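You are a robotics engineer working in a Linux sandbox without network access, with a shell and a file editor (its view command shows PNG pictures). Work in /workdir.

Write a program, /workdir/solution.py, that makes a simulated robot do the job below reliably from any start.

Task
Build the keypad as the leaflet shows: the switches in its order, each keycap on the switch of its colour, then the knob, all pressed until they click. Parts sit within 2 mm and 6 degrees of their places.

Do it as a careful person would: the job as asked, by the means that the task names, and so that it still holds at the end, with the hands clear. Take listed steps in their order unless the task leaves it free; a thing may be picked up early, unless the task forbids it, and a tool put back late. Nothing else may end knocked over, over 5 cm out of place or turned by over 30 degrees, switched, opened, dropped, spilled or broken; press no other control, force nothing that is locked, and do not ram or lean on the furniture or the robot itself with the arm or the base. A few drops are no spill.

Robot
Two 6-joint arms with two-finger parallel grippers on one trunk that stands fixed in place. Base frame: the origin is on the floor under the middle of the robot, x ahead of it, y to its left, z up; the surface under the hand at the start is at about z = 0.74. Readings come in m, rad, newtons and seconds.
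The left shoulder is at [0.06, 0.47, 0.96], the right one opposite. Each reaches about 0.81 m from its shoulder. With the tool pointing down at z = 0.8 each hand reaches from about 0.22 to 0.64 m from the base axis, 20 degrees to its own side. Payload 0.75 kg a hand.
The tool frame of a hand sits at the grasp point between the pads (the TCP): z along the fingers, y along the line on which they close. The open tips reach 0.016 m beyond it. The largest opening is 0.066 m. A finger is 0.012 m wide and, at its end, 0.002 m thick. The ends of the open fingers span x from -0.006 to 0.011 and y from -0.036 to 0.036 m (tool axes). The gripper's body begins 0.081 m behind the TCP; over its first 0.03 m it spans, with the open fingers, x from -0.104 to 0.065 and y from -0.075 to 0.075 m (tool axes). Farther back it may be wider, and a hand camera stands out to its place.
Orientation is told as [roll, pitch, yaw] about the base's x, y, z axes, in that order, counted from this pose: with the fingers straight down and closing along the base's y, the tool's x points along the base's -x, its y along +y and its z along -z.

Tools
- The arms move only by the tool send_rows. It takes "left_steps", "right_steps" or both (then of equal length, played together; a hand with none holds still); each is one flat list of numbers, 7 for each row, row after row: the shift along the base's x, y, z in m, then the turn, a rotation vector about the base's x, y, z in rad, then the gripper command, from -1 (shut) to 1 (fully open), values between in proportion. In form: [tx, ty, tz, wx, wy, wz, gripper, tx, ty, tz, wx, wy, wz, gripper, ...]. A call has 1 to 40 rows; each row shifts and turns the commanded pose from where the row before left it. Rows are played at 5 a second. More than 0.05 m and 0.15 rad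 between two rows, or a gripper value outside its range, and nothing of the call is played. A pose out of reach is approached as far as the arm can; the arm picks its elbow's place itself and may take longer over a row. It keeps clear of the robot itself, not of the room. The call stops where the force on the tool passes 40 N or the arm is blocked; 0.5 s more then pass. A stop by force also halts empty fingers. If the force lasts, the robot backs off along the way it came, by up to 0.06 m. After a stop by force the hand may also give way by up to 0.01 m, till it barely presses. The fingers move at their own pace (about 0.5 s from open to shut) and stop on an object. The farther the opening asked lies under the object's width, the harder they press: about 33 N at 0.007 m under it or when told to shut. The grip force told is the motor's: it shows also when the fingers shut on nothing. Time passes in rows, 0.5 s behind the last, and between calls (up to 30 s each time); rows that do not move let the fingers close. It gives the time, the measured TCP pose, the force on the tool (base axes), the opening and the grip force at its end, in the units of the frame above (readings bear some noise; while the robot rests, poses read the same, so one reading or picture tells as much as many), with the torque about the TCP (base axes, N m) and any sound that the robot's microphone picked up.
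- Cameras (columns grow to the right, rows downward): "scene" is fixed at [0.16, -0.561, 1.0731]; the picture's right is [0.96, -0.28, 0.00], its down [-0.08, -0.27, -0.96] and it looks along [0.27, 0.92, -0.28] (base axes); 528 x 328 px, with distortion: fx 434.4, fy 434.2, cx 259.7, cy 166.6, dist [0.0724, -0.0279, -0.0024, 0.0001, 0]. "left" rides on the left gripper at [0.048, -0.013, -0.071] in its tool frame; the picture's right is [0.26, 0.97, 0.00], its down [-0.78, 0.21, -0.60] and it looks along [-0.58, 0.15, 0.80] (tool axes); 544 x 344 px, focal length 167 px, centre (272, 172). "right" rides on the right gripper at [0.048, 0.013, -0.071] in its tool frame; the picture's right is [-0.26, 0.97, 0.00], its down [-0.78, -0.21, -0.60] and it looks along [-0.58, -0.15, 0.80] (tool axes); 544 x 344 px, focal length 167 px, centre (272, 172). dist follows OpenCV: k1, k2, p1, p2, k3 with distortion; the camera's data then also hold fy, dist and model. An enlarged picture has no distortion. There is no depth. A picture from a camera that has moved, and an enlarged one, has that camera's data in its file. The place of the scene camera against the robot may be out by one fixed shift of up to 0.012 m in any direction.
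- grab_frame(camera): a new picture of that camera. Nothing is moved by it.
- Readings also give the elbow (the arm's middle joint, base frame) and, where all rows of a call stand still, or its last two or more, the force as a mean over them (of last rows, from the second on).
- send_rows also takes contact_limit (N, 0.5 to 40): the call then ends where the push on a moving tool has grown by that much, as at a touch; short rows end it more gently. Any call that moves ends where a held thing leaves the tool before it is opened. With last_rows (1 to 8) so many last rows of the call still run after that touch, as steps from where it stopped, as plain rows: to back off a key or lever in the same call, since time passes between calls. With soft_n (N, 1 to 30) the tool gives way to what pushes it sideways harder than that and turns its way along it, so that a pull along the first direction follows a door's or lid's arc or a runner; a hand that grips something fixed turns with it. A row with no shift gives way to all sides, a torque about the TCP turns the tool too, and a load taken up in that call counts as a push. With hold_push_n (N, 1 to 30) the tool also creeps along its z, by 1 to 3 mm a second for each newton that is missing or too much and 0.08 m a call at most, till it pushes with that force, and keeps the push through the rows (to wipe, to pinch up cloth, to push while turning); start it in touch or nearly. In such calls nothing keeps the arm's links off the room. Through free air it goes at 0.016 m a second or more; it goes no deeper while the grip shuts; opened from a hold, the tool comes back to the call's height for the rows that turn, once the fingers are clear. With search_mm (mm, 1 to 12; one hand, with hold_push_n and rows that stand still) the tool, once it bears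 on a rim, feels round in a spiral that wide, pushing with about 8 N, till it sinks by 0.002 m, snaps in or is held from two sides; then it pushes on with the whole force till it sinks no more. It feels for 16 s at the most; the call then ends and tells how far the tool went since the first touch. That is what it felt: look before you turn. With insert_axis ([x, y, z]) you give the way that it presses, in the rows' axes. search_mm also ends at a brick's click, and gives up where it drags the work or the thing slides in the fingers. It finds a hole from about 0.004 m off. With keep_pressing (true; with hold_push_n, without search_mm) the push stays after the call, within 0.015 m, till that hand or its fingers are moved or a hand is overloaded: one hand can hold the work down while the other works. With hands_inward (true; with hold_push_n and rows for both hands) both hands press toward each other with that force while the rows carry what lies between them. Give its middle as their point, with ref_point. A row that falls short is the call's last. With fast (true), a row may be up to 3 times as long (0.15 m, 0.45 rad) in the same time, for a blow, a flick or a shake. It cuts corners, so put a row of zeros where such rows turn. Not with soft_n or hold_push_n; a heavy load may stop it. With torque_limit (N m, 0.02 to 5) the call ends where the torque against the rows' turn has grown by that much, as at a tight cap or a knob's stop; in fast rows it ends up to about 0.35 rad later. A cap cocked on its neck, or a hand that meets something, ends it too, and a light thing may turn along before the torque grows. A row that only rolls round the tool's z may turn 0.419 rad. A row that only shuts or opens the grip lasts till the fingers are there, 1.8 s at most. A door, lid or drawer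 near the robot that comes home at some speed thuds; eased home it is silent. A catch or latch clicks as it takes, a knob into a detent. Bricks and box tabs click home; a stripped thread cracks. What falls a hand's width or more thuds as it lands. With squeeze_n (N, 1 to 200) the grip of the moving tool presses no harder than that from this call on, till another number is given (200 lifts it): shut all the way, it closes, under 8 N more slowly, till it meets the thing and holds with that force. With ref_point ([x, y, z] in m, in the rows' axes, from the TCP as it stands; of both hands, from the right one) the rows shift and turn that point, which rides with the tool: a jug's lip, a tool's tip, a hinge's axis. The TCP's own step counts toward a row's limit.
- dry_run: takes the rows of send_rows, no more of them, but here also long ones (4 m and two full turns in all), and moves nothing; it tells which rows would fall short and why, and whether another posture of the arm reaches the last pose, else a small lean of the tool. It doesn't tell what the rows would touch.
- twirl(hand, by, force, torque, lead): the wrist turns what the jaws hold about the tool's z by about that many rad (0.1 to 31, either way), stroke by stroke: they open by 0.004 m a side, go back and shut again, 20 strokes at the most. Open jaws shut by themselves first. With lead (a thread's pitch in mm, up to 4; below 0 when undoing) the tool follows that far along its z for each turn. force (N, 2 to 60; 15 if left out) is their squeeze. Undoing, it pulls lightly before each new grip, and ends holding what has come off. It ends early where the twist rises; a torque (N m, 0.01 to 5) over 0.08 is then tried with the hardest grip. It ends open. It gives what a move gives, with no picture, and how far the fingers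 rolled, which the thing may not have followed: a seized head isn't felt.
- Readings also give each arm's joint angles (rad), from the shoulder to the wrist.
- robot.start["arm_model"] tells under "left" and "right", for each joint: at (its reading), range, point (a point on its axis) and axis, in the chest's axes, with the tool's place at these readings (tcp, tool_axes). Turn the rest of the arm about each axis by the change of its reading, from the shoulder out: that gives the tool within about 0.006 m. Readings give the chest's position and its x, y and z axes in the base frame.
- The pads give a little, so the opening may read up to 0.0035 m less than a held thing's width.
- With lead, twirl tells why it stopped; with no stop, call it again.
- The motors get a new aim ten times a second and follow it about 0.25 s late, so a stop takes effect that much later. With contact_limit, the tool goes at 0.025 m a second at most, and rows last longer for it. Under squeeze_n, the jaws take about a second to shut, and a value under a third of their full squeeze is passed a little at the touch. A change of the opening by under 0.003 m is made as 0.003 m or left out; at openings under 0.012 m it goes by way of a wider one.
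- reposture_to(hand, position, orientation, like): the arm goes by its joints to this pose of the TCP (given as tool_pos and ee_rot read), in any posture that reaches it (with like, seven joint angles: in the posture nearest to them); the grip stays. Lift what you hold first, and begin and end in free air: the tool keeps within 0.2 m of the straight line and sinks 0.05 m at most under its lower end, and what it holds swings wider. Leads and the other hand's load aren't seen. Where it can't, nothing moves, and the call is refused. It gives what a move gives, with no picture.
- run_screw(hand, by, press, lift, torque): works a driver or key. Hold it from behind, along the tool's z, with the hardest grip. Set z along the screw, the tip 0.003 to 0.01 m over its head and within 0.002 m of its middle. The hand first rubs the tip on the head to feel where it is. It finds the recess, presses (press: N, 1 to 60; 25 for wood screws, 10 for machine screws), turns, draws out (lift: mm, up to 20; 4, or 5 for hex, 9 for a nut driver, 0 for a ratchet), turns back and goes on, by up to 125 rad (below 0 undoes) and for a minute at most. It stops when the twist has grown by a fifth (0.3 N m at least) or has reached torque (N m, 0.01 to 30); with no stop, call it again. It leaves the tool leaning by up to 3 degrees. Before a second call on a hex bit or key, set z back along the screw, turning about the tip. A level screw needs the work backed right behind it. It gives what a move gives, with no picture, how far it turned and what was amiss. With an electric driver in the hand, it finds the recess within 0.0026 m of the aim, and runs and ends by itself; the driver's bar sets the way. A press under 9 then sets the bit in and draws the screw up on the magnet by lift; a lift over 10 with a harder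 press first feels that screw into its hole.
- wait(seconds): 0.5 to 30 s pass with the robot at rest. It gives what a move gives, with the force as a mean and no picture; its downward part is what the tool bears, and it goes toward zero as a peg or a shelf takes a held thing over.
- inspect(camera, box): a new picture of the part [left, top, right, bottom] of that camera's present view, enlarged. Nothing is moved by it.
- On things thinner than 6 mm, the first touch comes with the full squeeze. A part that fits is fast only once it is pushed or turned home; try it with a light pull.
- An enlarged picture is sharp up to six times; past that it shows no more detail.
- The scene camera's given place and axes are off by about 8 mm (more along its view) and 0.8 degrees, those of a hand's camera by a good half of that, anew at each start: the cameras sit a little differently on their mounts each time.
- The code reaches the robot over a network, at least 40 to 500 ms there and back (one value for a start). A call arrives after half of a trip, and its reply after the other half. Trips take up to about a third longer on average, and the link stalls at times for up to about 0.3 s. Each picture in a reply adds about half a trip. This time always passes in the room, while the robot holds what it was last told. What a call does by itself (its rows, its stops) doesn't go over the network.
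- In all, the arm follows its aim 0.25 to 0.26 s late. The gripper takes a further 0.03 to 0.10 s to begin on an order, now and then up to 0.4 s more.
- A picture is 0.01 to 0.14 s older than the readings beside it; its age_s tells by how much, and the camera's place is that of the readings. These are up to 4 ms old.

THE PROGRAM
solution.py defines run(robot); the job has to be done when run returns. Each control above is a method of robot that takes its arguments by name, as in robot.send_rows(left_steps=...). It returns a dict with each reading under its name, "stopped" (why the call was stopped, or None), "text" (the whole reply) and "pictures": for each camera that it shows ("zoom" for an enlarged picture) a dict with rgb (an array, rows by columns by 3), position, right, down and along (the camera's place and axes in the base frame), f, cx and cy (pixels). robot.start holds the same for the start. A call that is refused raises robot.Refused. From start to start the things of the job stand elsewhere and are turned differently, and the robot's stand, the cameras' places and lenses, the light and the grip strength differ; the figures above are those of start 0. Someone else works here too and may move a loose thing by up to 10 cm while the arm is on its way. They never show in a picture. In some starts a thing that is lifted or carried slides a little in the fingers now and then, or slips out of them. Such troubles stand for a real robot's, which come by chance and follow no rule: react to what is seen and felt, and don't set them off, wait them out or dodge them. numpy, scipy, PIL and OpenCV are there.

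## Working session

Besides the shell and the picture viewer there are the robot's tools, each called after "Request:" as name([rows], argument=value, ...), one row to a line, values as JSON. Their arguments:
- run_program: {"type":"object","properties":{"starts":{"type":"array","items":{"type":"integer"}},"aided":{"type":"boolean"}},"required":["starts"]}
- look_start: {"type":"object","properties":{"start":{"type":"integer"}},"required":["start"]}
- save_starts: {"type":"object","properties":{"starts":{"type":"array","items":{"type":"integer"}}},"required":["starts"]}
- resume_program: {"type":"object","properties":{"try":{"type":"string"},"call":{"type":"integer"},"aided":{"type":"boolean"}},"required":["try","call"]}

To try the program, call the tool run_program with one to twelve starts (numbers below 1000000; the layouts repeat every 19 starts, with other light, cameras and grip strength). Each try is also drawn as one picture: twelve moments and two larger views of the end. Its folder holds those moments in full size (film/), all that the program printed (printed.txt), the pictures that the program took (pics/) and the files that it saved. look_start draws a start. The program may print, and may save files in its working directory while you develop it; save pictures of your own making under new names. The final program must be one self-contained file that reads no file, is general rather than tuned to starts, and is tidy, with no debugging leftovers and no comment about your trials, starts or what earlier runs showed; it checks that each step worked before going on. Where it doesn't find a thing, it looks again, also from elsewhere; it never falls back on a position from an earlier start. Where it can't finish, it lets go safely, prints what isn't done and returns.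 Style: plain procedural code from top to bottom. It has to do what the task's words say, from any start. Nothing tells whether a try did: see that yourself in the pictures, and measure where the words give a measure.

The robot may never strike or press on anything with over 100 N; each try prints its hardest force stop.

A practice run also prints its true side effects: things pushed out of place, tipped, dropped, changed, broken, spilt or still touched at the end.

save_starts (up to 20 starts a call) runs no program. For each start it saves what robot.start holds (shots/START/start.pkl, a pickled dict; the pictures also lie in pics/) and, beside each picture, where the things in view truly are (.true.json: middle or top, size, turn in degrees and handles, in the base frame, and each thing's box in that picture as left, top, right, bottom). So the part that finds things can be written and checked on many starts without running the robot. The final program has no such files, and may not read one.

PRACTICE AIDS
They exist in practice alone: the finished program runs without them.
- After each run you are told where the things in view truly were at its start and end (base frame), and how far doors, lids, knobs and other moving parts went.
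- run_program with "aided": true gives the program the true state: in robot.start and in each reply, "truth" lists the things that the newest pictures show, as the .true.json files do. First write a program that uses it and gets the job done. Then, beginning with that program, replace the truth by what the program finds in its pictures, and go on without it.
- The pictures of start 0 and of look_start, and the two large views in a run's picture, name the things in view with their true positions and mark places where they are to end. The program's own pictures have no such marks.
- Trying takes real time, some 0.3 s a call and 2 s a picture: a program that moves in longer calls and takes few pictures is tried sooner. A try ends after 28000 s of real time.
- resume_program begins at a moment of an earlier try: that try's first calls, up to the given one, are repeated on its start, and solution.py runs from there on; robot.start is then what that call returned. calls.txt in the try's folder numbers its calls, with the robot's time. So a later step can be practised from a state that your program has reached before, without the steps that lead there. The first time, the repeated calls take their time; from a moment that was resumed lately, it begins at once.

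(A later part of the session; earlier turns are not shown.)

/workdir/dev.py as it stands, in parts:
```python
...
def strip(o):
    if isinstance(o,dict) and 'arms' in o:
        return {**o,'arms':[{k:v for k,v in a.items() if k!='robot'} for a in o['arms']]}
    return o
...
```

View /workdir/tmp/t.png

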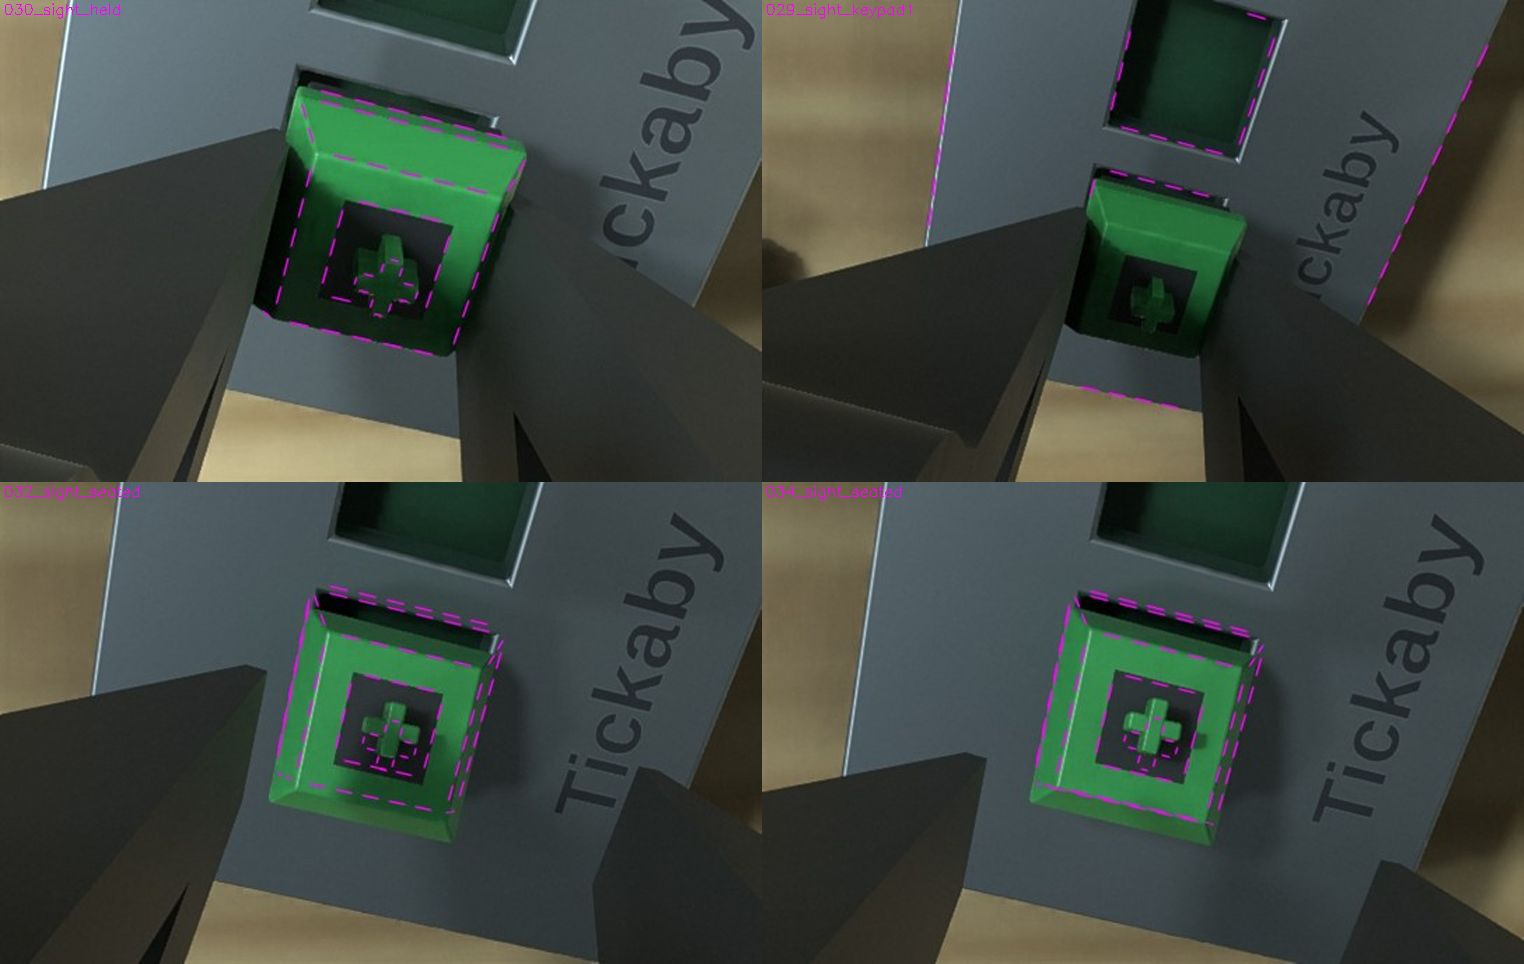

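```bash
cd /workdir && cat > tmp/t_rim.py <<'E'
import glob,re,numpy as np,sys
num=lambda s:np.array([float(x) for x in re.findall(r'-?\d+\.?\d*',s)])
rows=[]
for f in sorted(sum([glob.glob(f'runs/{r}*/dev.txt') for r in sys.argv[1:]],[])):
    L=[l for l in open(f)]
    for i,l in enumerate(L):
        if l.startswith('  at rim'): rim=num(l)
        if l.startswith('  aim miss'): aim=num(l)
        if l.startswith('  lowered'): low=num(l)
        if l.startswith('  INSERT'):
            nxt=[]
            for m in L[i+1:]:
                if m.startswith(('  INSERT','DONE','LOCATE')): nxt.append(m.split()[0]); break
                if m.startswith('  PUSH'): nxt.append('P'+m.split()[1][0])
            rows.append((f[5:17],l.split()[1],l.split()[2],rim,low,num(l),' '.join(nxt)))
for k in ('switch','cap','knob'):
    R=[r for r in rows if r[1]==k]; print(k,len(R),'clicked',sum(r[2]=='True' for r in R),'rim xy sd',np.array([r[3][:2] for r in R]).std(0).round(2),'p95',np.percentile([np.abs(r[3][:2]).max() for r in R],[50,90,95,99]).round(2))
    for r in R:
        if r[4][2]>3.2: print('  ',r[0],r[2][0],'rim',r[3][:3],'low',r[4][:3],r[4][5],'end',r[5][:3],r[6])
E
python3 tmp/t_rim.py 027 028 029 042 043 | cut -c1-150
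```

```text
switch 279 clicked 97 rim xy sd [1.16 0.92] p95 [1.1  2.11 2.72 3.43]
   027_start229 F rim [ 2.01 -1.21  4.58] low [ 1.76 -1.03  4.59] -0.24 end [ 0.57 -0.77  3.51] INSERT
   027_start229 F rim [ 1.63 -0.2   4.55] low [ 1.4  -0.12  4.56] 0.11 end [-0.76 -0.1   2.38] PT DONE
   027_start231 F rim [ 1.48 -0.29  5.13] low [-0.45 -0.78  4.36] -0.12 end [-1.97 -1.72  4.56] INSERT
   027_start231 F rim [3.41 0.48 5.28] low [2.92 0.24 5.39] 0.09 end [1.1  0.43 4.98] INSERT
   027_start231 F rim [-0.45  0.21  4.68] low [-0.85 -0.01  4.59] -0.2 end [-3.16 -1.17  5.44] INSERT
   027_start231 F rim [0.7  0.35 5.09] low [-0.21 -0.15  5.01] 0.6 end [-1.49 -0.48  5.16] INSERT
   027_start231 F rim [0.87 0.63 5.68] low [0.37 0.39 5.18] 0.15 end [-1.6  -0.34  5.5 ] INSERT
   027_start231 F rim [ 0.02 -0.14  5.02] low [-1.   -0.57  5.05] 0.02 end [-1.37 -0.67  5.13] INSERT
   027_start231 F rim [0.43 0.71 5.27] low [-0.64 -0.08  5.29] -0.02 end [-1.4  -0.13  4.97] INSERT
   027_start231 F rim [0.33 0.02 5.26] low [-0.59 -0.17  5.37] 0.04 end [-3.   -0.97  6.  ] LOCATE
   027_start231 F rim [-2.87 -1.43  5.01] low [-2.58 -1.29  4.91] 0.05 end [-1.75 -1.28  3.52] INSERT
   027_start232 F rim [-2.71 -1.08  6.04] low [-2.71 -1.08  6.04] 0.2 end [-1.02 -0.5   5.04] INSERT
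   027_start232 F rim [-3.35 -1.2   5.68] low [-3.25 -1.19  5.68] 0.44 end [-3.14 -1.07  5.68] INSERT
   027_start234 F rim [-0.18  0.62  5.03] low [-0.02 -0.43  4.02] 0.12 end [-0.08 -0.24  3.83] INSERT
   027_start235 F rim [1.83 0.09 5.37] low [1.88 0.32 5.27] -0.4 end [2.17 1.09 5.07] INSERT
   027_start236 F rim [0.11 0.02 5.89] low [0.11 0.49 3.6 ] 0.06 end [0.08 0.49 1.1 ] PT DONE
   027_start237 F rim [1.11 0.77 7.88] low [0.71 0.8  7.78] -0.11 end [-1.08  0.32  6.99] INSERT
   027_start237 F rim [1.94 0.64 8.31] low [1.74 0.66 8.31] -0.7 end [1.45 0.86 7.82] INSERT
   027_start237 F rim [2.58 0.09 4.84] low [1.49 0.62 4.95] 0.2 end [0.01 0.14 1.66] PT DONE
   027_start237 F rim [-0.8   0.27  6.16] low [ 0.18 -0.34  4.46] 0.12 end [ 0.27 -0.6   4.36] INSERT
   027_start237 F rim [-0.24  0.53  5.41] low [ 0.93 -0.2   4.81] 0.3 end [ 0.71 -0.53  4.5 ] INSERT
   027_start237 F rim [-1.2   0.92  4.88] low [-0.49  0.32  4.88] 0.18 end [ 0.82 -0.57  4.78] INSERT
   027_start237 F rim [-0.69  0.75  5.32] low [ 0.1  -0.07  5.02] 0.11 end [ 0.33 -0.53  4.72] INSERT
   027_start237 F rim [-1.04  0.32  4.71] low [0.1  0.09 4.51] 0.32 end [ 0.64 -0.02  4.41] INSERT
   027_start237 F rim [-0.6   0.45  5.54] low [ 0.65 -0.49  5.14] -0.01 end [ 0.71 -0.6   5.04] INSERT
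   027_start237 F rim [-1.24  0.57  5.1 ] low [-0.1  -0.36  5.  ] -0.09 end [ 0.31 -0.62  4.9 ] INSERT
   027_start237 F rim [-1.06 -0.07  5.44] low [ 0.31 -0.91  5.34] 0.12 end [ 0.76 -1.22  5.34] LOCATE
   027_start237 F rim [ 0.27 -0.01  5.8 ] low [ 0.78 -0.69  3.51] -0.02 end [0.6  0.11 1.22] PT DONE
   027_start240 F rim [ 0.72 -0.02  4.63] low [-0.49  0.16  3.64] 0.26 end [-0.45  0.02  1.03] PT DONE
   027_start240 T rim [-1.66  0.5   5.64] low [-0.44 -0.18  3.53] 0.39 end [0.25 0.3  0.13] DONE
   027_start242 F rim [1.88 0.66 4.77] low [1.42 0.39 4.77] 0.21 end [-0.15  0.48  1.07] PT DONE
   027_start243 F rim [-0.75 -2.84  5.01] low [-0.75 -2.64  5.01] 0.04 end [-0.25 -2.19  4.9 ] INSERT
   027_start243 F rim [-0.09 -0.26  3.91] low [-0.1   0.04  3.81] 0.14 end [-0.37 -0.05  3.6 ] INSERT
   028_start247 F rim [ 0.38 -1.6   5.4 ] low [ 0.69 -1.27  5.39] -0.03 end [-0.29  0.75  1.79] PT DONE
   028_start249 F rim [ 0.04 -0.57  6.75] low [ 0.38 -0.8   3.64] 0.1 end [-0.77 -3.78  1.55] INSERT
   028_start251 T rim [-1.52 -0.91  4.62] low [-0.93 -0.63  3.21] -0.06 end [-1.03 -1.08  1.93] DONE
   028_start257 F rim [-2.67 -0.85  4.35] low [-2.08 -0.61  4.25] 0.17 end [-1.65 -0.54  4.05] INSERT
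   028_start257 T rim [-0.64  0.21  4.79] low [0.23 0.09 3.69] 0.07 end [-0.38 -0.43 -0.1 ] DONE
   028_start260 F rim [-2.64 -0.97  5.12] low [-2.28 -0.82  5.11] -0.47 end [-1.76 -0.84  4.72] INSERT
   028_start261 F rim [-3.59 -0.39  5.24] low [-3.46 -0.31  5.24] 0.26 end [-2.79 -0.31  5.04] INSERT
   028_start264 T rim [-1.    0.32  3.9 ] low [ 0.96 -0.26  3.87] 0.1 end [-0.35  0.1  -0.21] DONE
   028_start264 T rim [-1.25  1.06  4.02] low [0.16 0.31 3.21] 0.23 end [-0.49  0.45 -0.08] DONE
   028_start264 F rim [-2.91  0.78  4.54] low [-2.85  0.69  4.44] 0.22 end [-2.21  0.88  3.43] INSERT
   028_start266 F rim [ 1.13 -2.07  5.71] low [ 1.43 -1.63  5.7 ] -0.2 end [ 1.89 -0.78  5.2 ] INSERT
   028_start266 F rim [ 0.53 -0.11  4.57] low [0.69 0.3  3.87] 0.5 end [0.68 0.51 1.67] PT DONE
   028_start266 F rim [0.66 0.18 4.39] low [1.44 0.98 3.78] 0.19 end [0.84 0.33 1.29] PT DONE
   042_start285 T rim [ 0.34 -2.81  5.51] low [ 1.   -2.03  5.41] 0.27 end [ 0.04 -0.21  0.73] DONE
   042_start285 F rim [-0.52 -2.53  5.96] low [-0.78 -1.95  5.06] 0.05 end [-0.34 -1.61  4.46] INSERT
   042_start285 F rim [-0.39 -2.62  5.58] low [-0.02 -2.05  5.48] 0.04 end [ 0.32 -1.87  5.18] INSERT
   042_start285 F rim [0.5  0.39 5.67] low [0.48 0.57 4.97] -0.02 end [-0.42  0.02  2.67] PT DONE
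   042_start286 F rim [-1.88  0.59  4.13] low [-1.33  0.44  4.02] 0.03 end [0.29 1.   0.63] PT DONE
   042_start289 F rim [-0.5  -0.42  5.25] low [-0.01 -0.27  4.85] 0.07 end [-0.65  0.13  2.37] PT DONE
   042_start290 F rim [ 0.8  -0.45  6.13] low [ 1.38 -0.91  4.92] -0.17 end [ 0.61 -0.84  1.74] PT DONE
   042_start292 T rim [-0.18 -0.23  4.5 ] low [-0.09  0.12  4.2 ] -0.22 end [-0.44  0.12  0.91] DONE
   042_start292 F rim [-0.43 -2.84  5.48] low [-0.32 -2.47  5.47] 0.23 end [-0.25 -1.6   5.38] INSERT
   042_start292 F rim [0.95 0.6  5.53] low [0.97 0.81 4.73] -0.06 end [0.58 0.52 1.83] PT DONE
   042_start292 T rim [ 0.29 -0.85  5.33] low [0.17 0.2  4.02] 0.23 end [0.26 0.12 0.73] DONE
   042_start292 F rim [-1.48  2.07  4.92] low [-2.17  0.6   4.52] -0.06 end [-2.56 -0.86  4.24] INSERT
   042_start294 F rim [-1.81  0.71  4.95] low [-1.62  0.56  4.85] -0.0 end [-0.97  0.48  3.36] INSERT
   042_start294 F rim [-3.02  2.37  4.65] low [-2.53  2.13  4.55] -0.21 end [-0.27  0.73  3.35] INSERT
   042_start296 F rim [-0.37 -2.83  4.82] low [-0.35 -2.73  4.82] -0.0 end [ 0.04 -2.37  4.92] INSERT
   042_start296 F rim [0.28 0.27 5.45] low [0.4  0.86 4.55] -0.07 end [0.4  0.93 4.45] INSERT
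   042_start296 F rim [-0.26 -0.74  4.48] low [-0.16  0.26  3.78] 0.13 end [-0.28 -0.06  1.27] PT DONE
   042_start296 F rim [0.48 0.81 5.18] low [ 0.16 -0.39  3.38] 0.17 end [ 0.13 -0.37  0.79] PT DONE
   042_start297 T rim [-0.3   0.97  4.24] low [-0.9   1.05  3.84] 0.07 end [-0.42  0.49 -0.38] DONE
   042_start297 T rim [-0.68  0.23  6.05] low [ 0.56 -1.16  4.44] -0.01 end [ 0.28 -0.18  0.35] DONE
   042_start297 F rim [-2.1  -0.47  4.8 ] low [-1.19 -1.6   4.8 ] -0.13 end [-0.59 -3.6   4.69] INSERT
   042_start298 F rim [-3.25 -2.04  4.98] low [-3.11 -2.01  4.98] -0.43 end [-1.27 -0.7   3.69] INSERT
   042_start300 F rim [-1.71 -1.86  5.38] low [-1.62 -1.54  5.28] -0.1 end [-1.2  -0.96  4.37] INSERT
   042_start302 T rim [-1.81  0.24  5.05] low [-1.59  0.26  5.05] -0.12 end [-0.14  0.37  0.54] DONE
   043_start307 F rim [-3.51  0.36  5.66] low [-3.42  0.47  5.56] 0.05 end [-2.93  0.11  4.57] INSERT
   043_start307 F rim [-0.8   0.36  4.43] low [-0.71  0.47  4.33] -0.09 end [-0.93  0.46  2.45] PT DONE
   043_start308 F rim [ 1.27 -0.77  5.91] low [-1.05 -0.65  3.44] -0.17 end [-1.05 -0.95  3.32] INSERT
   043_start308 F rim [0.64 1.23 5.58] low [-1.02 -0.45  4.3 ] -0.48 end [-0.82 -0.64  3.17] PT DONE
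   043_start309 F rim [-1.23  0.13  5.28] low [ 1.09 -0.55  3.96] 0.16 end [0.46 0.2  1.36] PT DONE
   043_start309 F rim [-2.03  1.01  5.19] low [-0.   -0.31  3.28] -0.03 end [0.59 0.01 0.97] PT DONE
   043_start310 F rim [-0.1  -0.56  6.35] low [ 1.03 -0.19  3.25] -0.06 end [ 1.01 -0.23  3.15] PT DONE
   043_start310 T rim [-1.49  1.73  5.32] low [-1.06  1.47  5.12] 0.05 end [0.29 0.14 0.51] DONE
   043_start312 F rim [-1.43  0.84  6.47] low [-1.35  0.75  4.76] -0.09 end [-0.35  0.72  1.36] PF PF PF PF LOCATE
   043_start314 F rim [-0.48  0.12  5.  ] low [-0.89 -0.24  3.8 ] -0.02 end [-0.78  0.04  0.77] PT DONE
   043_start317 F rim [-2.71 -2.18  4.49] low [-2.62 -2.23  4.49] -0.01 end [-2.38 -2.13  4.2 ] INSERT
   043_start318 F rim [-3.26 -0.46  5.41] low [-3.13 -0.38  5.41] -0.05 end [-2.87 -0.28  5.32] INSERT
   043_start318 F rim [-3.67 -0.64  4.81] low [-3.62 -0.55  4.81] 0.11 end [-3.3  -0.58  4.32] INSERT
   043_start320 T rim [-2.16  1.36  4.94] low [-1.51  0.46  4.93] -0.31 end [0.13 0.1  0.52] DONE
   043_start322 F rim [-1.58  1.45  4.57] low [-1.46  1.44  4.57] 0.07 end [0.27 0.46 1.87] PT DONE
cap 214 clicked 202 rim xy sd [1.07 0.93] p95 [1.06 1.96 2.36 3.43]
   028_start247 T rim [ 0.11 -1.5   4.43] low [ 0.19 -1.39  4.03] -0.44 end [-0.19 -1.52  3.13] DONE
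   042_start294 F rim [-0.75 -0.38  4.33] low [ 0.69 -1.17  4.03] -0.22 end [ 1.   -1.22  0.13] PT DONE
knob 49 clicked 27 rim xy sd [1.06 0.71] p95 [0.9  1.97 2.66 2.86]
   027_start233 F rim [-0.47  0.58 12.51] low [0.32 0.41 7.61] -0.32 end [-1.17  1.02 -0.26] PT DONE
   027_start234 F rim [-0.16 -0.24 12.05] low [ 0.8  -0.19  5.46] 0.1 end [ 0.65 -0.7  -3.04] PT DONE
   027_start240 F rim [-0.19 -0.79 11.63] low [ 0.72 -0.28  9.83] -0.35 end [0.01 0.39 1.61] PT DONE
   028_start247 F rim [-2.84  0.05 10.98] low [-2.75  0.11 10.78] -0.13 end [-2.58  0.1  10.69] INSERT
   028_start247 T rim [-0.22 -0.9  11.53] low [ 1.32 -0.11  9.73] 0.04 end [-0.38  0.15  0.15] DONE
   028_start257 F rim [-1.31  0.4  12.18] low [-0.53  0.14 10.77] 0.24 end [ 1.15  0.29 10.46] INSERT
   028_start257 F rim [-1.99  0.1  10.59] low [-1.5   0.14 10.49] -0.04 end [-0.52 -0.3   9.49] INSERT
   028_start257 F rim [ 1.31  0.48 12.54] low [1.23 0.39 9.95] -0.08 end [-0.66 -0.43  0.67] PT DONE
   028_start261 F rim [-0.52  1.02 11.76] low [0.8  0.47 9.85] -0.04 end [-0.31  0.13  1.16] PT DONE
   042_start285 F rim [-1.83 -0.13 12.42] low [-0.12 -0.4   9.61] -0.12 end [-2.01  0.76  2.07] PT DONE
   042_start286 T rim [-0.22  0.43 11.95] low [1.3  0.4  9.15] 0.08 end [-0.97  0.98 -1.23] DONE
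   042_start290 F rim [-1.96 -0.86 10.75] low [-1.08 -1.   10.53] -0.17 end [ 0.49 -1.17 10.33] INSERT
   042_start290 F rim [ 0.2  -1.01 10.78] low [ 1.63 -0.53 10.46] 0.16 end [-0.85  0.29  1.2 ] PT DONE
   042_start292 F rim [-0.07  1.57 11.84] low [-0.73  1.02 10.34] 0.16 end [0.08 0.58 2.22] PT DONE
   042_start294 F rim [-2.88 -0.79 11.94] low [-0.41 -1.41 10.04] 0.2 end [ 0.02 -1.85 10.24] INSERT
   042_start300 F rim [ 2.43 -0.6  10.94] low [ 1.73 -0.53 10.95] 0.05 end [-0.03 -0.2   9.64] INSERT
   042_start300 F rim [-0.68  0.42 13.41] low [-1.   -0.01  9.91] -0.21 end [-0.79  0.09  1.56] PT DONE
   042_start302 F rim [ 0.35 -0.8  12.38] low [-0.11 -0.31 10.09] 0.2 end [-1.17 -0.09  3.11] PT DONE
   043_start304 F rim [-2.82  0.46 10.65] low [-2.42  0.46 10.64] 0.15 end [-1.73  0.56 10.45] INSERT
   043_start304 F rim [-0.85 -1.83 11.75] low [-1.11 -1.49 10.65] -0.37 end [-0.95 -1.52 10.65] INSERT
   043_start304 F rim [ 0.63  0.35 11.11] low [ 1.36  0.21 10.71] -0.03 end [-0.23  0.91  1.53] PT DONE
   043_start309 F rim [-0.39  0.84 11.76] low [1.05 0.04 9.65] -0.18 end [-1.16  0.92  1.68] PT DONE
   043_start310 F rim [ 0.09  0.57 10.57] low [1.37 1.03 9.04] -0.11 end [1.41 1.1  8.96] INSERT
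   043_start316 F rim [ 0.56 -0.56 11.6 ] low [ 1.54 -0.06  9.21] -0.26 end [-0.17  0.59  0.99] PT DONE
```

```bash
cd /workdir && grep -B5 "left the tool" runs/0*/dev.txt | cut -c6-150 | head -40; echo; python3 - <<'E'
import glob,re,numpy as np
num=lambda s:np.array([float(x) for x in re.findall(r'-?\d+\.?\d*',s)])
# in-hand changes between sightings of one grip
for f in sorted(sum([glob.glob(f'runs/{r}*/dev.txt') for r in ('027','028','029','042','043')],[])):
    prev=None;o=[]
    for l in open(f):
        if l.startswith('PICK'): prev=None; ins=False
        if l.startswith('  INSERT'): ins=True
        if l.startswith('  held'):
            h=num(l)[:6]
            if (prev is None and (np.abs(h[:3]).max()>7 or abs(h[0])>2.8)) or prev is not None and np.linalg.norm(h[:3]-prev[:3])>1.5: o.append(('ins' if ins else '',None if prev is None else prev[:3],h[:3],h[4]))
            prev=h
    if o: print(f[5:17],*[f'{a} {b}->{c} {d};' for a,b,c,d in o[:3]])
E
```

```text
018_start0/dev.txt-  creep 0 [ 0.64 -0.38  0.16] [0.24 0.13 0.77] [-4.6  1.4  2.7]
018_start0/dev.txt-      set_opening<pick l t15.9 at [440.4 290.  746.8] lag [-5.12  0.45  1.86  0.51 -0.08 -0.01] F [-5.31  1.6   1.79] w 14.4
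018_start0/dev.txt-before grip [-0.14  0.72 -1.97 -0.27 -0.03 -0.77]
018_start0/dev.txt-  held switch 0.86 [ 0.04  0.17 -2.08 -0.12 -0.11  0.06] width 0.0144
018_start0/dev.txt-     [004]
018_start0/dev.txt:      sweep<rise l t18.8 at [440.9 291.4 799.5] lag [-6.7   2.83 -9.    1.42  0.89 -0.29] F [ 2.8 -0.5  0.1] w 0.0 !! ['stoppe

038_start240/dev.txt-      send<creep l t924.9 at [336.5 -11.3 779.1] lag [-2.62  3.14  0.78  1.11 -0.53 -0.11] F [-4.5  7.4  1.5] w 16.8
038_start240/dev.txt-      send<creep l t926.3 at [338.6 -12.7 778.4] lag [-0.53  1.71  0.07  0.66 -0.83  0.  ] F [-2.65  4.42  1.08] w 22.8
038_start240/dev.txt-      send<creep l t928.1 at [338.9 -12.6 780.5] lag [-0.25  1.87  2.17  0.89 -0.76  0.  ] F [-4.46  7.24  2.33] w 12.2
038_start240/dev.txt-  NO FAULT drop low [338.88 -12.57 780.54]
038_start240/dev.txt-  travel left 0.065 [5, 1, 1]
038_start240/dev.txt:      send<sweep l t930.9 at [321.9 -12.9 810.4] lag [ -0.48   1.59 -10.32   1.44  -0.45  -0.39] F [ 5.51 -8.99 -1.74] w 0.0

039_start229/dev.txt-      send<creep l t315.8 at [347.4  14.2 745.5] lag [-5.43  5.59 -2.34  0.45  1.27 -0.01] F [-4.3  7.1  1.5] w 28.1
039_start229/dev.txt-  before grip [ 0.24 -0.04  0.8 ] [-4.3  7.1  1.5]
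039_start229/dev.txt-      send<set_opening l t317.1 at [347.9  13.7 745.4] lag [-4.99  5.04 -2.45  0.28  1.16 -0.13] F [-3.38  5.13  1.66] w 14.
039_start229/dev.txt-      send<sweep l t319.1 at [347.9  13.6 773.7] lag [ -6.98   8.36 -18.24   1.47   2.01  -0.13] F [-0.7 -0.7 -3.1] w 14.5
039_start229/dev.txt-  travel left 0.065 [6, 10, 1]
039_start229/dev.txt:      send<sweep l t323.7 at [426.8  88.4 807.5] lag [-59.77 -78.58 -13.73   1.41   1.99 -41.65] F [ 0.1 -0.6 -0.4] w 0.0 !!

042_start286/dev.txt-      creep<<genexpr> l t687.7 at [432.3 103.  741.7] lag [-6.94  3.24 -1.37 -0.11  1.07 -0.24] F [-4.2  3.8  1.2] w 29.7
042_start286/dev.txt-  before grip [ 0.23 -0.88  0.71] [-4.2  3.8  1.2]
042_start286/dev.txt-      set_opening<pick l t688.9 at [433.1 103.2 741.7] lag [-6.09  3.43 -1.37 -0.12  1.2  -0.01] F [-4.12  3.72  1.58] w 16.
042_start286/dev.txt-      sweep<rise l t691.0 at [432.2 104.1 768.7] lag [ -9.66   7.12 -17.63   0.96   2.39  -0.23] F [-0.3  0.6 -3.5] w 16.8
042_start286/dev.txt-  travel left 0.065 [6, 7, 1]
042_start286/dev.txt:      sweep<travel l t693.9 at [437.5 117.9 809. ] lag [-12.66 -51.07 -17.02   0.42   3.95 -42.74] F [-3.7  2.8  0. ] w 0.0 

027_start232  None->[ 3.14  0.09 -0.14] 0.21;
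027_start233  [-1.31 -0.15 -0.33]->[-0.25  0.07 -1.59] 2.73;
027_start234  [-2.21 -0.02 -1.58]->[-1.21  0.08 -2.75] 2.83;
027_start235  [-0.59 -0.14  4.27]->[0.62 0.14 2.4 ] 1.09; ins [0.62 0.14 2.4 ]->[-0.49 -0.13  3.91] 2.6; ins [-0.49 -0.13  3.91]->[0.69 0.14 2.25] 1.36;
027_start237 ins [-1.54 -0.47  3.82]->[-0.04  0.13  1.55] -1.02;
027_start243 ins [-0.58  0.19  2.45]->[-2.9  -0.29  5.84] 3.37; ins [-2.9  -0.29  5.84]->[-0.72  0.16  2.67] 1.5; ins [-0.65  0.17  2.61]->[-2.92 -0.32  5.9 ] 3.3;
028_start247  [-1.19 -0.04 -0.84]->[-1.81 -0.68  1.88] 0.71;
028_start249  [ 1.23  0.26 -1.99]->[-0.48  0.01  0.15] 4.74;  [-1.03  0.25 -2.1 ]->[ 0.37  0.48 -3.78] 1.21;
028_start251  [-0.66  0.23 -0.76]->[-1.9  -0.2   1.27] 2.03;  [-1.9  -0.2   1.27]->[-0.77  0.2  -0.56] 1.16;  [-0.77  0.2  -0.56]->[-1.92 -0.19  1.29] 2.04;
028_start256  [ 0.53  0.6  -2.88]->[-0.07  0.03 -0.87] -0.68;
028_start257  [ 0.47 -0.13 -1.75]->[ 1.22  0.39 -3.86] -11.47;
028_start263  [ 0.7   0.18 -2.48]->[ 1.63  0.57 -4.11] 0.19;
028_start264  [-0.88 -0.64 -5.31]->[-3.24  0.4  -0.33] 1.28;  [-2.72  0.38 -0.43]->[-0.93 -0.65 -5.21] -0.8;  [-0.9  -0.69 -5.22]->[-2.78  0.37 -0.63] 0.05;
028_start265  [-0.97  0.09 -1.2 ]->[-2.13  0.01  0.13] 4.09;
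028_start266  [ 0.71  0.32 -1.22]->[ 2.74  0.56 -3.85] -0.3;
042_start285  [-1.08  0.15 -1.08]->[ 1.79  0.58 -5.02] -1.93;  [ 1.79  0.58 -5.02]->[-1.16  0.24 -1.42] 2.62;
042_start287  None->[ 3.46 -0.04 -2.45] -14.6;
042_start289  [ 0.81  0.43 -1.43]->[ 2.72  0.44 -4.22] 0.47;  [ 2.72  0.44 -4.22]->[ 0.74  0.21 -2.02] 3.56;
042_start290  [ 0.34  0.46 -2.52]->[-0.41 -0.23 -0.37] -5.31;  [-0.41 -0.23 -0.37]->[ 0.41  0.34 -2.65] -4.7;
042_start297  [ 0.88  0.55 -1.46]->[ 4.41  0.79 -6.31] -9.73;  [ 4.41  0.79 -6.31]->[ 0.89  0.5  -1.52] -8.8;  [ 0.89  0.5  -1.52]->[ 4.43  0.73 -6.37] -9.67;
042_start298  [ 0.84 -0.23 -2.59]->[ 3.19 -0.52 -5.12] -7.71;  [ 3.19 -0.52 -5.12]->[ 0.66 -0.15 -1.68] -7.63;
042_start300  [ 0.81  0.45 -1.91]->[-0.3   0.33 -0.22] -0.03;  [-0.49  0.2  -0.24]->[ 1.58  0.49 -3.62] -0.69;  [ 1.58  0.49 -3.62]->[-0.51  0.2  -0.3 ] -0.26;
043_start304  None->[ 3.75 -0.27 -6.03] -10.27;  [ 0.08  0.2  -1.66]->[-2.32 -0.05  1.54] 6.05;  [-2.32 -0.05  1.54]->[-0.13  0.11 -1.37] 3.04;
043_start310  [-0.18  0.   -1.46]->[-0.06  0.29 -4.55] -0.9;
043_start316  [ 0.15  0.33 -1.51]->[ 2.82  0.45 -5.73] -8.47;
043_start317  [ 1.53  0.4  -0.93]->[ 2.84 -0.67 -4.66] -14.42;  [ 2.54 -0.43 -3.65]->[ 1.91  0.11 -1.83] -15.91;
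043_start320  None->[ 3.6   0.43 -3.51] -13.02;  [ 1.89  0.22 -2.32]->[ 2.93  0.76 -4.26] 0.22;  [ 2.93  0.76 -4.26]->[ 2.04  0.32 -2.55] 3.12;
```

```bash
cd /workdir && python3 - <<'E'
import glob,re,numpy as np,collections
num=lambda s:np.array([float(x) for x in re.findall(r'-?\d+\.?\d*',s)])
C=collections.Counter(); Q={}
for f in sorted(sum([glob.glob(f'runs/{r}*/dev.txt') for r in ('025','027','028','029','03','04')],[])):
    s=''; 
    for l in open(f):
        if l.startswith('  PUSH'): s+=l.split()[1][0]
        if l.startswith('  NO part on'): s+='n'
        if l.startswith('  fit sight_seated'): q=num(l.split('vs')[0]).max()
        if l.startswith('  seated'): Q.setdefault(l.split()[1],[]).append([q,*num(l)])
        if l.startswith(('DONE','LOCATE')):
            if s: C[s]+=1
            if s not in('','T'): print(f[5:17],s,l.strip())
            s=''
print(C)
for k,v in Q.items():
    v=np.array(v); print(k,len(v),'q pct',np.percentile(v[:,0],[0,1,2,5,50]).round(2),'tilt',np.percentile(np.hypot(v[:,4],v[:,5]),[50,95,99]).round(1))
E
```

```text
025_start192 FFT DONE 4
027_start232 FFFF LOCATE green cap
027_start236 FFFF LOCATE green cap
027_start237 FFFF LOCATE green cap
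027_start242 FFFF LOCATE green cap
038_start229 FFFn LOCATE green cap
038_start255 nnnn LOCATE white switch
038_start260 FnFn LOCATE red cap
043_start312 FFFF LOCATE green switch
Counter({'T': 218, 'FFFF': 5, 'FFT': 1, 'FFFn': 1, 'nnnn': 1, 'FnFn': 1})
switch 524 q pct [0.27 0.54 0.65 0.75 0.87] tilt [0.5 1.2 1.6]
cap 319 q pct [0.34 0.41 0.43 0.52 0.67] tilt [1.1 2.8 3.6]
knob 69 q pct [0.2  0.45 0.6  0.68 0.82] tilt [0.9 1.7 2. ]
```

```bash
cd /workdir && for r in 027_start232 027_start237 027_start242; do echo $r; grep -n "heard\|INSERT\|PUSH\|DONE\|LOCATE" runs/$r/dev.txt | sed 's/ at \[.*!!//' | cut -c1-110 | grep -B9 -A1 -m1 "PUSH False"; done
```

```text
027_start232
514:  PUSH True [-0.09 -0.38 11.    0.34 -3.68 -0.56]
522:DONE 4
523:LOCATE yellow switch
574:  INSERT switch False [-3.14 -1.07  5.68  0.12  0.03  0.32]
599:      press<insert l t452.2 ['heard: snap']
602:  INSERT switch True [ 0.61  0.07  1.03 -0.08  0.57 -0.01]
610:DONE 5
611:LOCATE green cap
684:  INSERT cap False [ 1.34  0.02 -3.11 -0.09 -0.25 -0.04]
711:  PUSH False [ 0.58  0.27 12.09 -0.3  -2.73  0.44]
737:  PUSH False [ 0.27  0.62 12.02 -0.43 -2.54  0.23]
027_start237
916:      press<push_home l t646.3 ['heard: snap']
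919:  PUSH True [ 0.33 -0.08 10.66  1.17  0.89 -0.27]
927:DONE 4
928:LOCATE yellow switch
1034:      press<insert l t732.1 ['heard: snap']
1037:  INSERT switch True [ 0.2  -0.22  1.12 -0.09 -0.57 -0.03]
1045:DONE 5
1046:LOCATE green cap
1101:  INSERT cap False [-0.39  0.42 -2.6   0.1   0.09 -0.01]
1120:  PUSH False [ 1.26  0.31  6.64 -0.21 -7.27  0.46]
1140:  PUSH False [ 2.26 -0.29  5.28 -0.18 -7.35  0.3 ]
027_start242
384:  PUSH True [ 1.98 -0.48 10.32 -0.1   0.13 -0.42]
392:DONE 4
393:LOCATE yellow switch
447:  INSERT switch False [-0.15  0.48  1.07 -0.5  -0.13  0.03]
464:      press<push_home l t435.2 ['heard: snap']
467:  PUSH True [-0.53 -0.6   9.89 -0.73 -0.44  0.04]
475:DONE 5
476:LOCATE green cap
540:  INSERT cap False [ 0.81  0.3  -2.75 -0.57  1.31  0.46]
570:  PUSH False [ 1.38 -0.43 12.22 -0.74 -0.48  0.94]
595:  PUSH False [ 0.28  0.24 11.8  -1.03 -0.18  0.9 ]
```

```bash
cd /workdir && ls runs/027_start232 | grep -v jpg; ls -d tmp/src_*; sed -n 655,712p runs/027_start232/dev.txt | grep -v "^     \[" | cut -c1-150 | tail -42
```

```text
calls.txt
dev.txt
film
film.png
fits.pkl
pics
printed.txt
solution.py
tmp/src_028
tmp/src_038
tmp/src_042
tmp/src_v1
  at rim [-0.54 -0.3   3.29  0.03 -0.25 -0.03] [-2.   7.1  1.2]
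      creep<lower l t498.7 at [266.1  -2.7 768.3] lag [ 0.8   7.23 -3.13  0.39  0.64  0.17] F [-2.3  5.9  2.4] w 16.8
      creep<lower l t499.6 at [266.1  -3.  767.1] lag [ 0.94  7.25 -1.83  0.39  0.64  0.17] F [-2.4  6.5  5.5] w 16.8
  lowered [ 1.46  0.3  -0.51  0.14 -0.36 -0.02] [-2.4  6.5  5.5]
      press<insert l t500.6 at [266.   -2.9 767. ] lag [ 2.3   4.3   3.33 -0.29  0.31  0.15] F [-2.5  7.9  7.4] w 16.8
      press<insert l t501.7 at [266.1  -3.  767. ] lag [ 3.84  1.14  8.6  -0.97  0.09  0.12] F [-1.1  7.1 13.1] w 16.8
      press<insert l t502.7 at [266.   -2.9 767. ] lag [ 5.31 -1.81 13.87 -1.65 -0.25  0.16] F [-0.1  3.9 16. ] w 16.8
      press<insert l t503.7 at [266.   -2.8 766.9] lag [ 6.74 -4.85 19.04 -2.26 -0.48  0.14] F [-1.5  6.  18.6] w 16.8
      press<insert l t504.7 at [266.   -2.9 766.9] lag [ 8.17 -7.93 24.3  -3.05 -0.69  0.35] F [ 0.3  1.2 22.9] w 16.8
      press<insert l t505.7 at [265.9  -3.  766.9] lag [  9.54 -11.09  29.57  -3.73  -1.02   0.1 ] F [-0.8  7.6 25.7] w 16.8
      press<insert l t506.7 at [265.9  -3.  766.8] lag [ 11.   -14.14  34.74  -4.41  -1.37   0.31] F [-0.7  4.8 29.5] w 16.8
      press<insert l t507.7 at [265.6  -2.7 766.7] lag [ 12.24 -16.88  39.91  -5.02  -1.6    0.29] F [-2.3  6.4 31.1] w 16.8
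      press<insert l t508.7 at [265.5  -2.8 764.5] lag [ 13.59 -20.04  42.98  -5.7   -1.88   0.27] F [-0.7  4.3 32.4] w 16.8
  pressed False [-0.7  4.3 32.4] cmd 36.0
      press<insert l t510.3 at [265.8  -2.8 764.5] lag [ 0.68  7.39 -4.43  0.52  0.86  0.16] F [-1.2  4.8  1.9] w 16.8
  INSERT cap False [ 1.34  0.02 -3.11 -0.09 -0.25 -0.04]
      set_opening<let_go l t511.5 at [266.   -3.2 764.5] lag [ 0.81  6.99 -4.43  0.51  0.75  0.17] F [-0.58  2.56  1.1 ] w 28.8
      sweep<rise l t513.5 at [265.1  -2.3 791.4] lag [ -1.35  10.99 -18.37   1.81   1.51   0.35] F [-0.3  1.  -3.4] w 28.8
  fit sight_keypad [0.83] vs guess [ 0.44 -0.34 -0.59 -0.55 -0.1   0.03] tilt [-1.6  1.   0. ] -0.7
  fit sight_seated [0.66 0.66] vs guess [ 0.15  0.08 -1.97  0.47  0.95  0.18] tilt [-1.1  1.1  0. ] -0.6
  seated cap [-0.1   0.14  0.03 -0.99  0.39  0.18]
      set_opening<push_home l t515.3 at [265.4  -4.4 794.3] lag [ -1.     8.8  -15.49   1.16   1.33   0.3 ] F [ 1.48 -3.19 -2.8 ] w 0.0
      sweep<run_in l t516.9 at [268.5   4.5 795.3] lag [ 0.2   8.09 -3.28  0.43  0.73 -0.1 ] F [-3.1  6.   0.7] w 0.0
      creep<<genexpr> l t518.1 at [268.3   0.9 790.6] lag [ 0.69  8.09 -3.5   0.49  0.73  0.02] F [-2.9  8.5  1.7] w 0.0
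      creep<<genexpr> l t519.3 at [267.1  -0.3 785.7] lag [ 0.62  8.52 -3.62  0.5   0.84  0.01] F [-2.4  7.6  1.1] w 0.0
      creep<<genexpr> l t520.5 at [266.4  -2.2 781.5] lag [ 0.54  8.68 -2.94  0.5   0.84  0.01] F [-2.4  7.5  1.1] w 0.0
  push from [-0.16 -0.1  15.48 -0.02 -2.85  0.05]
      creep<lower l t521.5 at [266.   -2.6 778.4] lag [ 0.27  8.61 -3.54  0.5   0.84  0.01] F [-3.1  6.7  1.1] w 0.0
      creep<lower l t522.5 at [266.   -2.9 778.1] lag [ 0.44  8.6  -1.34  0.37  0.74  0.02] F [-2.4  7.7  3.8] w 0.0
      creep<lower l t523.5 at [266.2  -3.1 778.2] lag [0.78 8.73 1.26 0.37 0.74 0.02] F [-3.5 10.1  6.2] w 0.0
      press<push_home l t524.5 at [266.2  -3.1 778.1] lag [ 2.17  5.8   6.45 -0.3   0.41  0.  ] F [-3.3  8.3  9.9] w 0.0
      press<push_home l t525.5 at [266.2  -3.1 778.1] lag [ 3.52  2.9  11.74 -0.91  0.19  0.1 ] F [-2.7 10.9 16.9] w 0.0
      press<push_home l t526.5 at [266.3  -3.1 778.1] lag [ 5.01 -0.03 17.04 -1.59 -0.13  0.08] F [-3.3  8.9 20.4] w 0.0
      press<push_home l t527.5 at [266.1  -2.7 778. ] lag [ 6.28 -2.53 22.23 -2.2  -0.41  0.13] F [-2.7  8.8 22.7] w 0.0
      press<push_home l t528.5 at [266.1  -2.7 778. ] lag [ 7.67 -5.46 27.53 -2.87 -0.74  0.11] F [-2.6 10.4 26. ] w 0.0
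      press<push_home l t529.5 at [266.2  -2.7 777.9] lag [ 9.13 -8.35 32.72 -3.43 -0.96  0.21] F [-1.5  9.1 30.7] w 0.0
      press<push_home l t530.5 at [266.1  -2.6 777.9] lag [ 10.42 -11.17  38.02  -4.1   -1.29   0.2 ] F [-1.9 11.5 33.5] w 0.0
      press<push_home l t531.5 at [266.2  -2.7 777.9] lag [ 11.38 -13.1   41.32  -4.52  -1.49   0.19] F [-2.1  7.8 38.2] w 0.0
  pressed False [-2.1  7.8 38.2] cmd 30.5
      press<push_home l t533.1 at [266.7  -3.  778.1] lag [1.25 8.9  1.17 0.63 1.12 0.41] F [-3.8 11.8  7.3] w 0.0
  PUSH False [ 0.58  0.27 12.09 -0.3  -2.73  0.44]
      sweep<rise l t534.9 at [265.7  -3.7 790.2] lag [ -0.92  11.02 -17.56   1.95   1.42   0.14] F [-0.1  0.7 -3.2] w 0.0
```

```bash
cd /workdir && diff <(grep -v "#dev" runs/027_start232/solution.py) <(grep -v "#dev" runs/028_start251/solution.py) | cut -c1-160 | head -90; sed -n 611,654p runs/027_start232/dev.txt | grep "held\|keypad\|aim\|PART\|PICK" | cut -c1-150
```

```text
322c322
<            "size": np.array(pic["rgb"].shape[1::-1]), "told mount": mount, "mount": mount,
---
>            "size": np.array(pic["rgb"].shape[1::-1]), "told mount": mount, "mount": mount, "calibrated": False,
524,525c524,525
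<     fits = [fit([pic], shape, slide(pic, shape, shifted(inv(arm["told mount"]), depth * MM * UP), 75), [0.01] * 3 + [0.002] * 3)
<             for depth in (-10, -5, 0, 5, 10)]
---
>     starts = [slide(pic, shape, shifted(inv(arm["told mount"]), depth * MM * UP), 90) for depth in range(-18, 19, 6)]
>     fits = [fit([pic], shape, start, [0.01] * 3 + [0.006] * 3, (20, 14, 10, 8, 6, 4, 3, 2, 2)) for start in starts]
527,528c527,529
<     if quality > 0.8:
<         arm["mount"] = inv(pose)
---
>     if quality > 0.85:
>         arm["mount"], arm["calibrated"] = inv(pose), True
>     return arm["calibrated"]
548a550,555
> def at_depths(arm, kind, pose):
>     """Guesses nearer to the camera and farther off, since a fit can catch on the wrong one of two close edges."""
>     ray = unit(pose[:3, 3] - eye(arm)[:3, 3])
>     return [(SHAPES[kind], shifted(pose, step * MM * ray)) for step in (0, -2.5, 2.5, 5)]
> 
> 
552c559
<     _, seen, quality = best_fit(arm, [pic], [(SHAPES[part["kind"]], part["pose"])], reach, [0.004] * 3 + [0.01, 0.01, 0.1])
---
>     _, seen, quality = best_fit(arm, [pic], at_depths(arm, part["kind"], part["pose"]), reach, [0.004] * 3 + [0.01, 0.01, 0.1])
564,565c571
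<     changes = [spin(0), spin(-0.035), spin(0.035), spin(0, [-PITCH, 0, 0]), spin(0, [PITCH, 0, 0])]
<     guesses = [(shape, world["case"] @ seat @ change @ inv(seat)) for change in changes[:5 if reach > 0.005 else 1]]
---
>     guesses = [(shape, world["case"] @ seat @ spin(yaw) @ inv(seat)) for yaw in ((0, -0.035, 0.035) if reach > 0.005 else (0,))]
567,569c573,577
<     if quality > 0.4:
<         world["case"] = stand(arm, "case", seen)
<     return quality > 0.4
---
>     one_key_off = [(shape, eye(arm) @ seen @ frame(None, [step, 0, 0])) for step in (-PITCH, PITCH)]
>     if quality < 0.4 or (reach > 0.005 and best_fit(arm, pics, one_key_off, reach, sigma)[2] > quality + 0.06):
>         return False
>     world["case"] = stand(arm, "case", seen)
>     return True
592c600
<     guesses = [(SHAPES[part["kind"]], hand(arm) @ part["in hand"])]
---
>     guesses = at_depths(arm, part["kind"], hand(arm) @ part["in hand"])
712c720
< GRIP_HEIGHT = {"switch": -1 * MM, "cap": 1 * MM, "knob": 5 * MM}
---
> GRIP_HEIGHT = {"switch": -0.2 * MM, "cap": 1 * MM, "knob": 5 * MM}
734c742
<     distances = [np.where(balls[:, 3] > 0, points[:, 2] - TABLE, 1), box_distance(points, (-1, -0.6, 0), (0.16, 0.6, 0.87))]
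---
>     distances = [np.where(balls[:, 3] > 0, points[:, 2] - TABLE, 1), box_distance(points, (-1, -0.6, 0), (0.164, 0.6, 0.87))]
772c780,781
<     return (np.linalg.norm(tilt_of(pose)) + 15 * max(0, stretch(arm, pose) - 0.568) + 50 * max(0, 0.008 - room)
---
>     failures = sum(np.linalg.norm(gap(pose, other) * [4, 4, 4, 1, 1, 1]) < 0.11 for other in world["failed"])
>     return (np.linalg.norm(tilt_of(pose)) + 0.4 * failures + 15 * max(0, stretch(arm, pose) - 0.568) + 50 * max(0, 0.008 - room)
812c821,822
<     height = max(GRIP_HEIGHT[kind], TABLE - RESTS_AT[kind] + (1 + 5.1 * abs(np.sin(lean))) * MM)
---
>     corner = 5.1 * MM * abs(np.sin(lean))
>     height = max(GRIP_HEIGHT[kind] + min(corner, MM), TABLE - RESTS_AT[kind] + MM + corner)
910c920
<         arm["opening"] = 0.04 if arm["mount"] is arm["told mount"] else WIDEST
---
>         arm["opening"] = WIDEST if arm["calibrated"] else 0.04
915,917c925,926
<             if arm["mount"] is arm["told mount"]:
<                 calibrate(arm)
<             return True
---
>             if arm["calibrated"] or calibrate(arm):
>                 return True
1031c1040
<                     if part and part["kind"] == kind and arm["mount"] is not arm["told mount"]:
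---
>                     if part and part["kind"] == kind:
1057c1066
<         if arrived and (np.abs(miss) < np.array([2.5, 4, 1.5]) * MM).all():
---
>         if arrived and (np.abs(miss) < np.array([2.5, 4, 1.3]) * MM).all():
1060a1070
>         world["failed"].append(part["pose"] @ grip)
1124c1134
<     for _ in range(8):
---
>     for _ in range(6):
  PART green cap [450.27 269.11] 73
PICK left direct lean 0.0 twist 180 cost 0.03 0.0 radius 0.439
  fit sight_held [0.66] vs guess [ 0.22 -0.86 -0.02 -0.06  0.13 -0.36] tilt [-2.7  0.1  0. ] 0.2
  held [ 0.7   0.29 -1.04 -0.13 -0.07 -0.36] width 0.0168
  fit sight_keypad [0.93 0.93 0.93 0.94 0.9 ] vs guess [ 2.77 -0.38  0.25 -0.98 -0.81  0.64] tilt [-2.7  0.1  0. ] 0.2
  fit sight_keypad [0.86] vs guess [-0.8  -0.42 -0.08 -0.   -0.04 -0.15] tilt [-1.7  0.9  0. ] -1.1
  fit sight_held [0.54] vs guess [-0.02 -0.   -0.55  3.68 -0.14  0.05] tilt [-1.7  0.9  0. ] -1.0
  held [ 0.69  0.26 -1.59 -0.22  3.61 -0.35] width 0.0168
  aim miss [-1.3  -1.68  0.   -2.75  0.65 -0.61]
  fit sight_keypad [0.87] vs guess [-0.23  0.18 -0.11 -0.04 -0.03 -0.1 ] tilt [-1.7  0.9  0. ] -1.0
```

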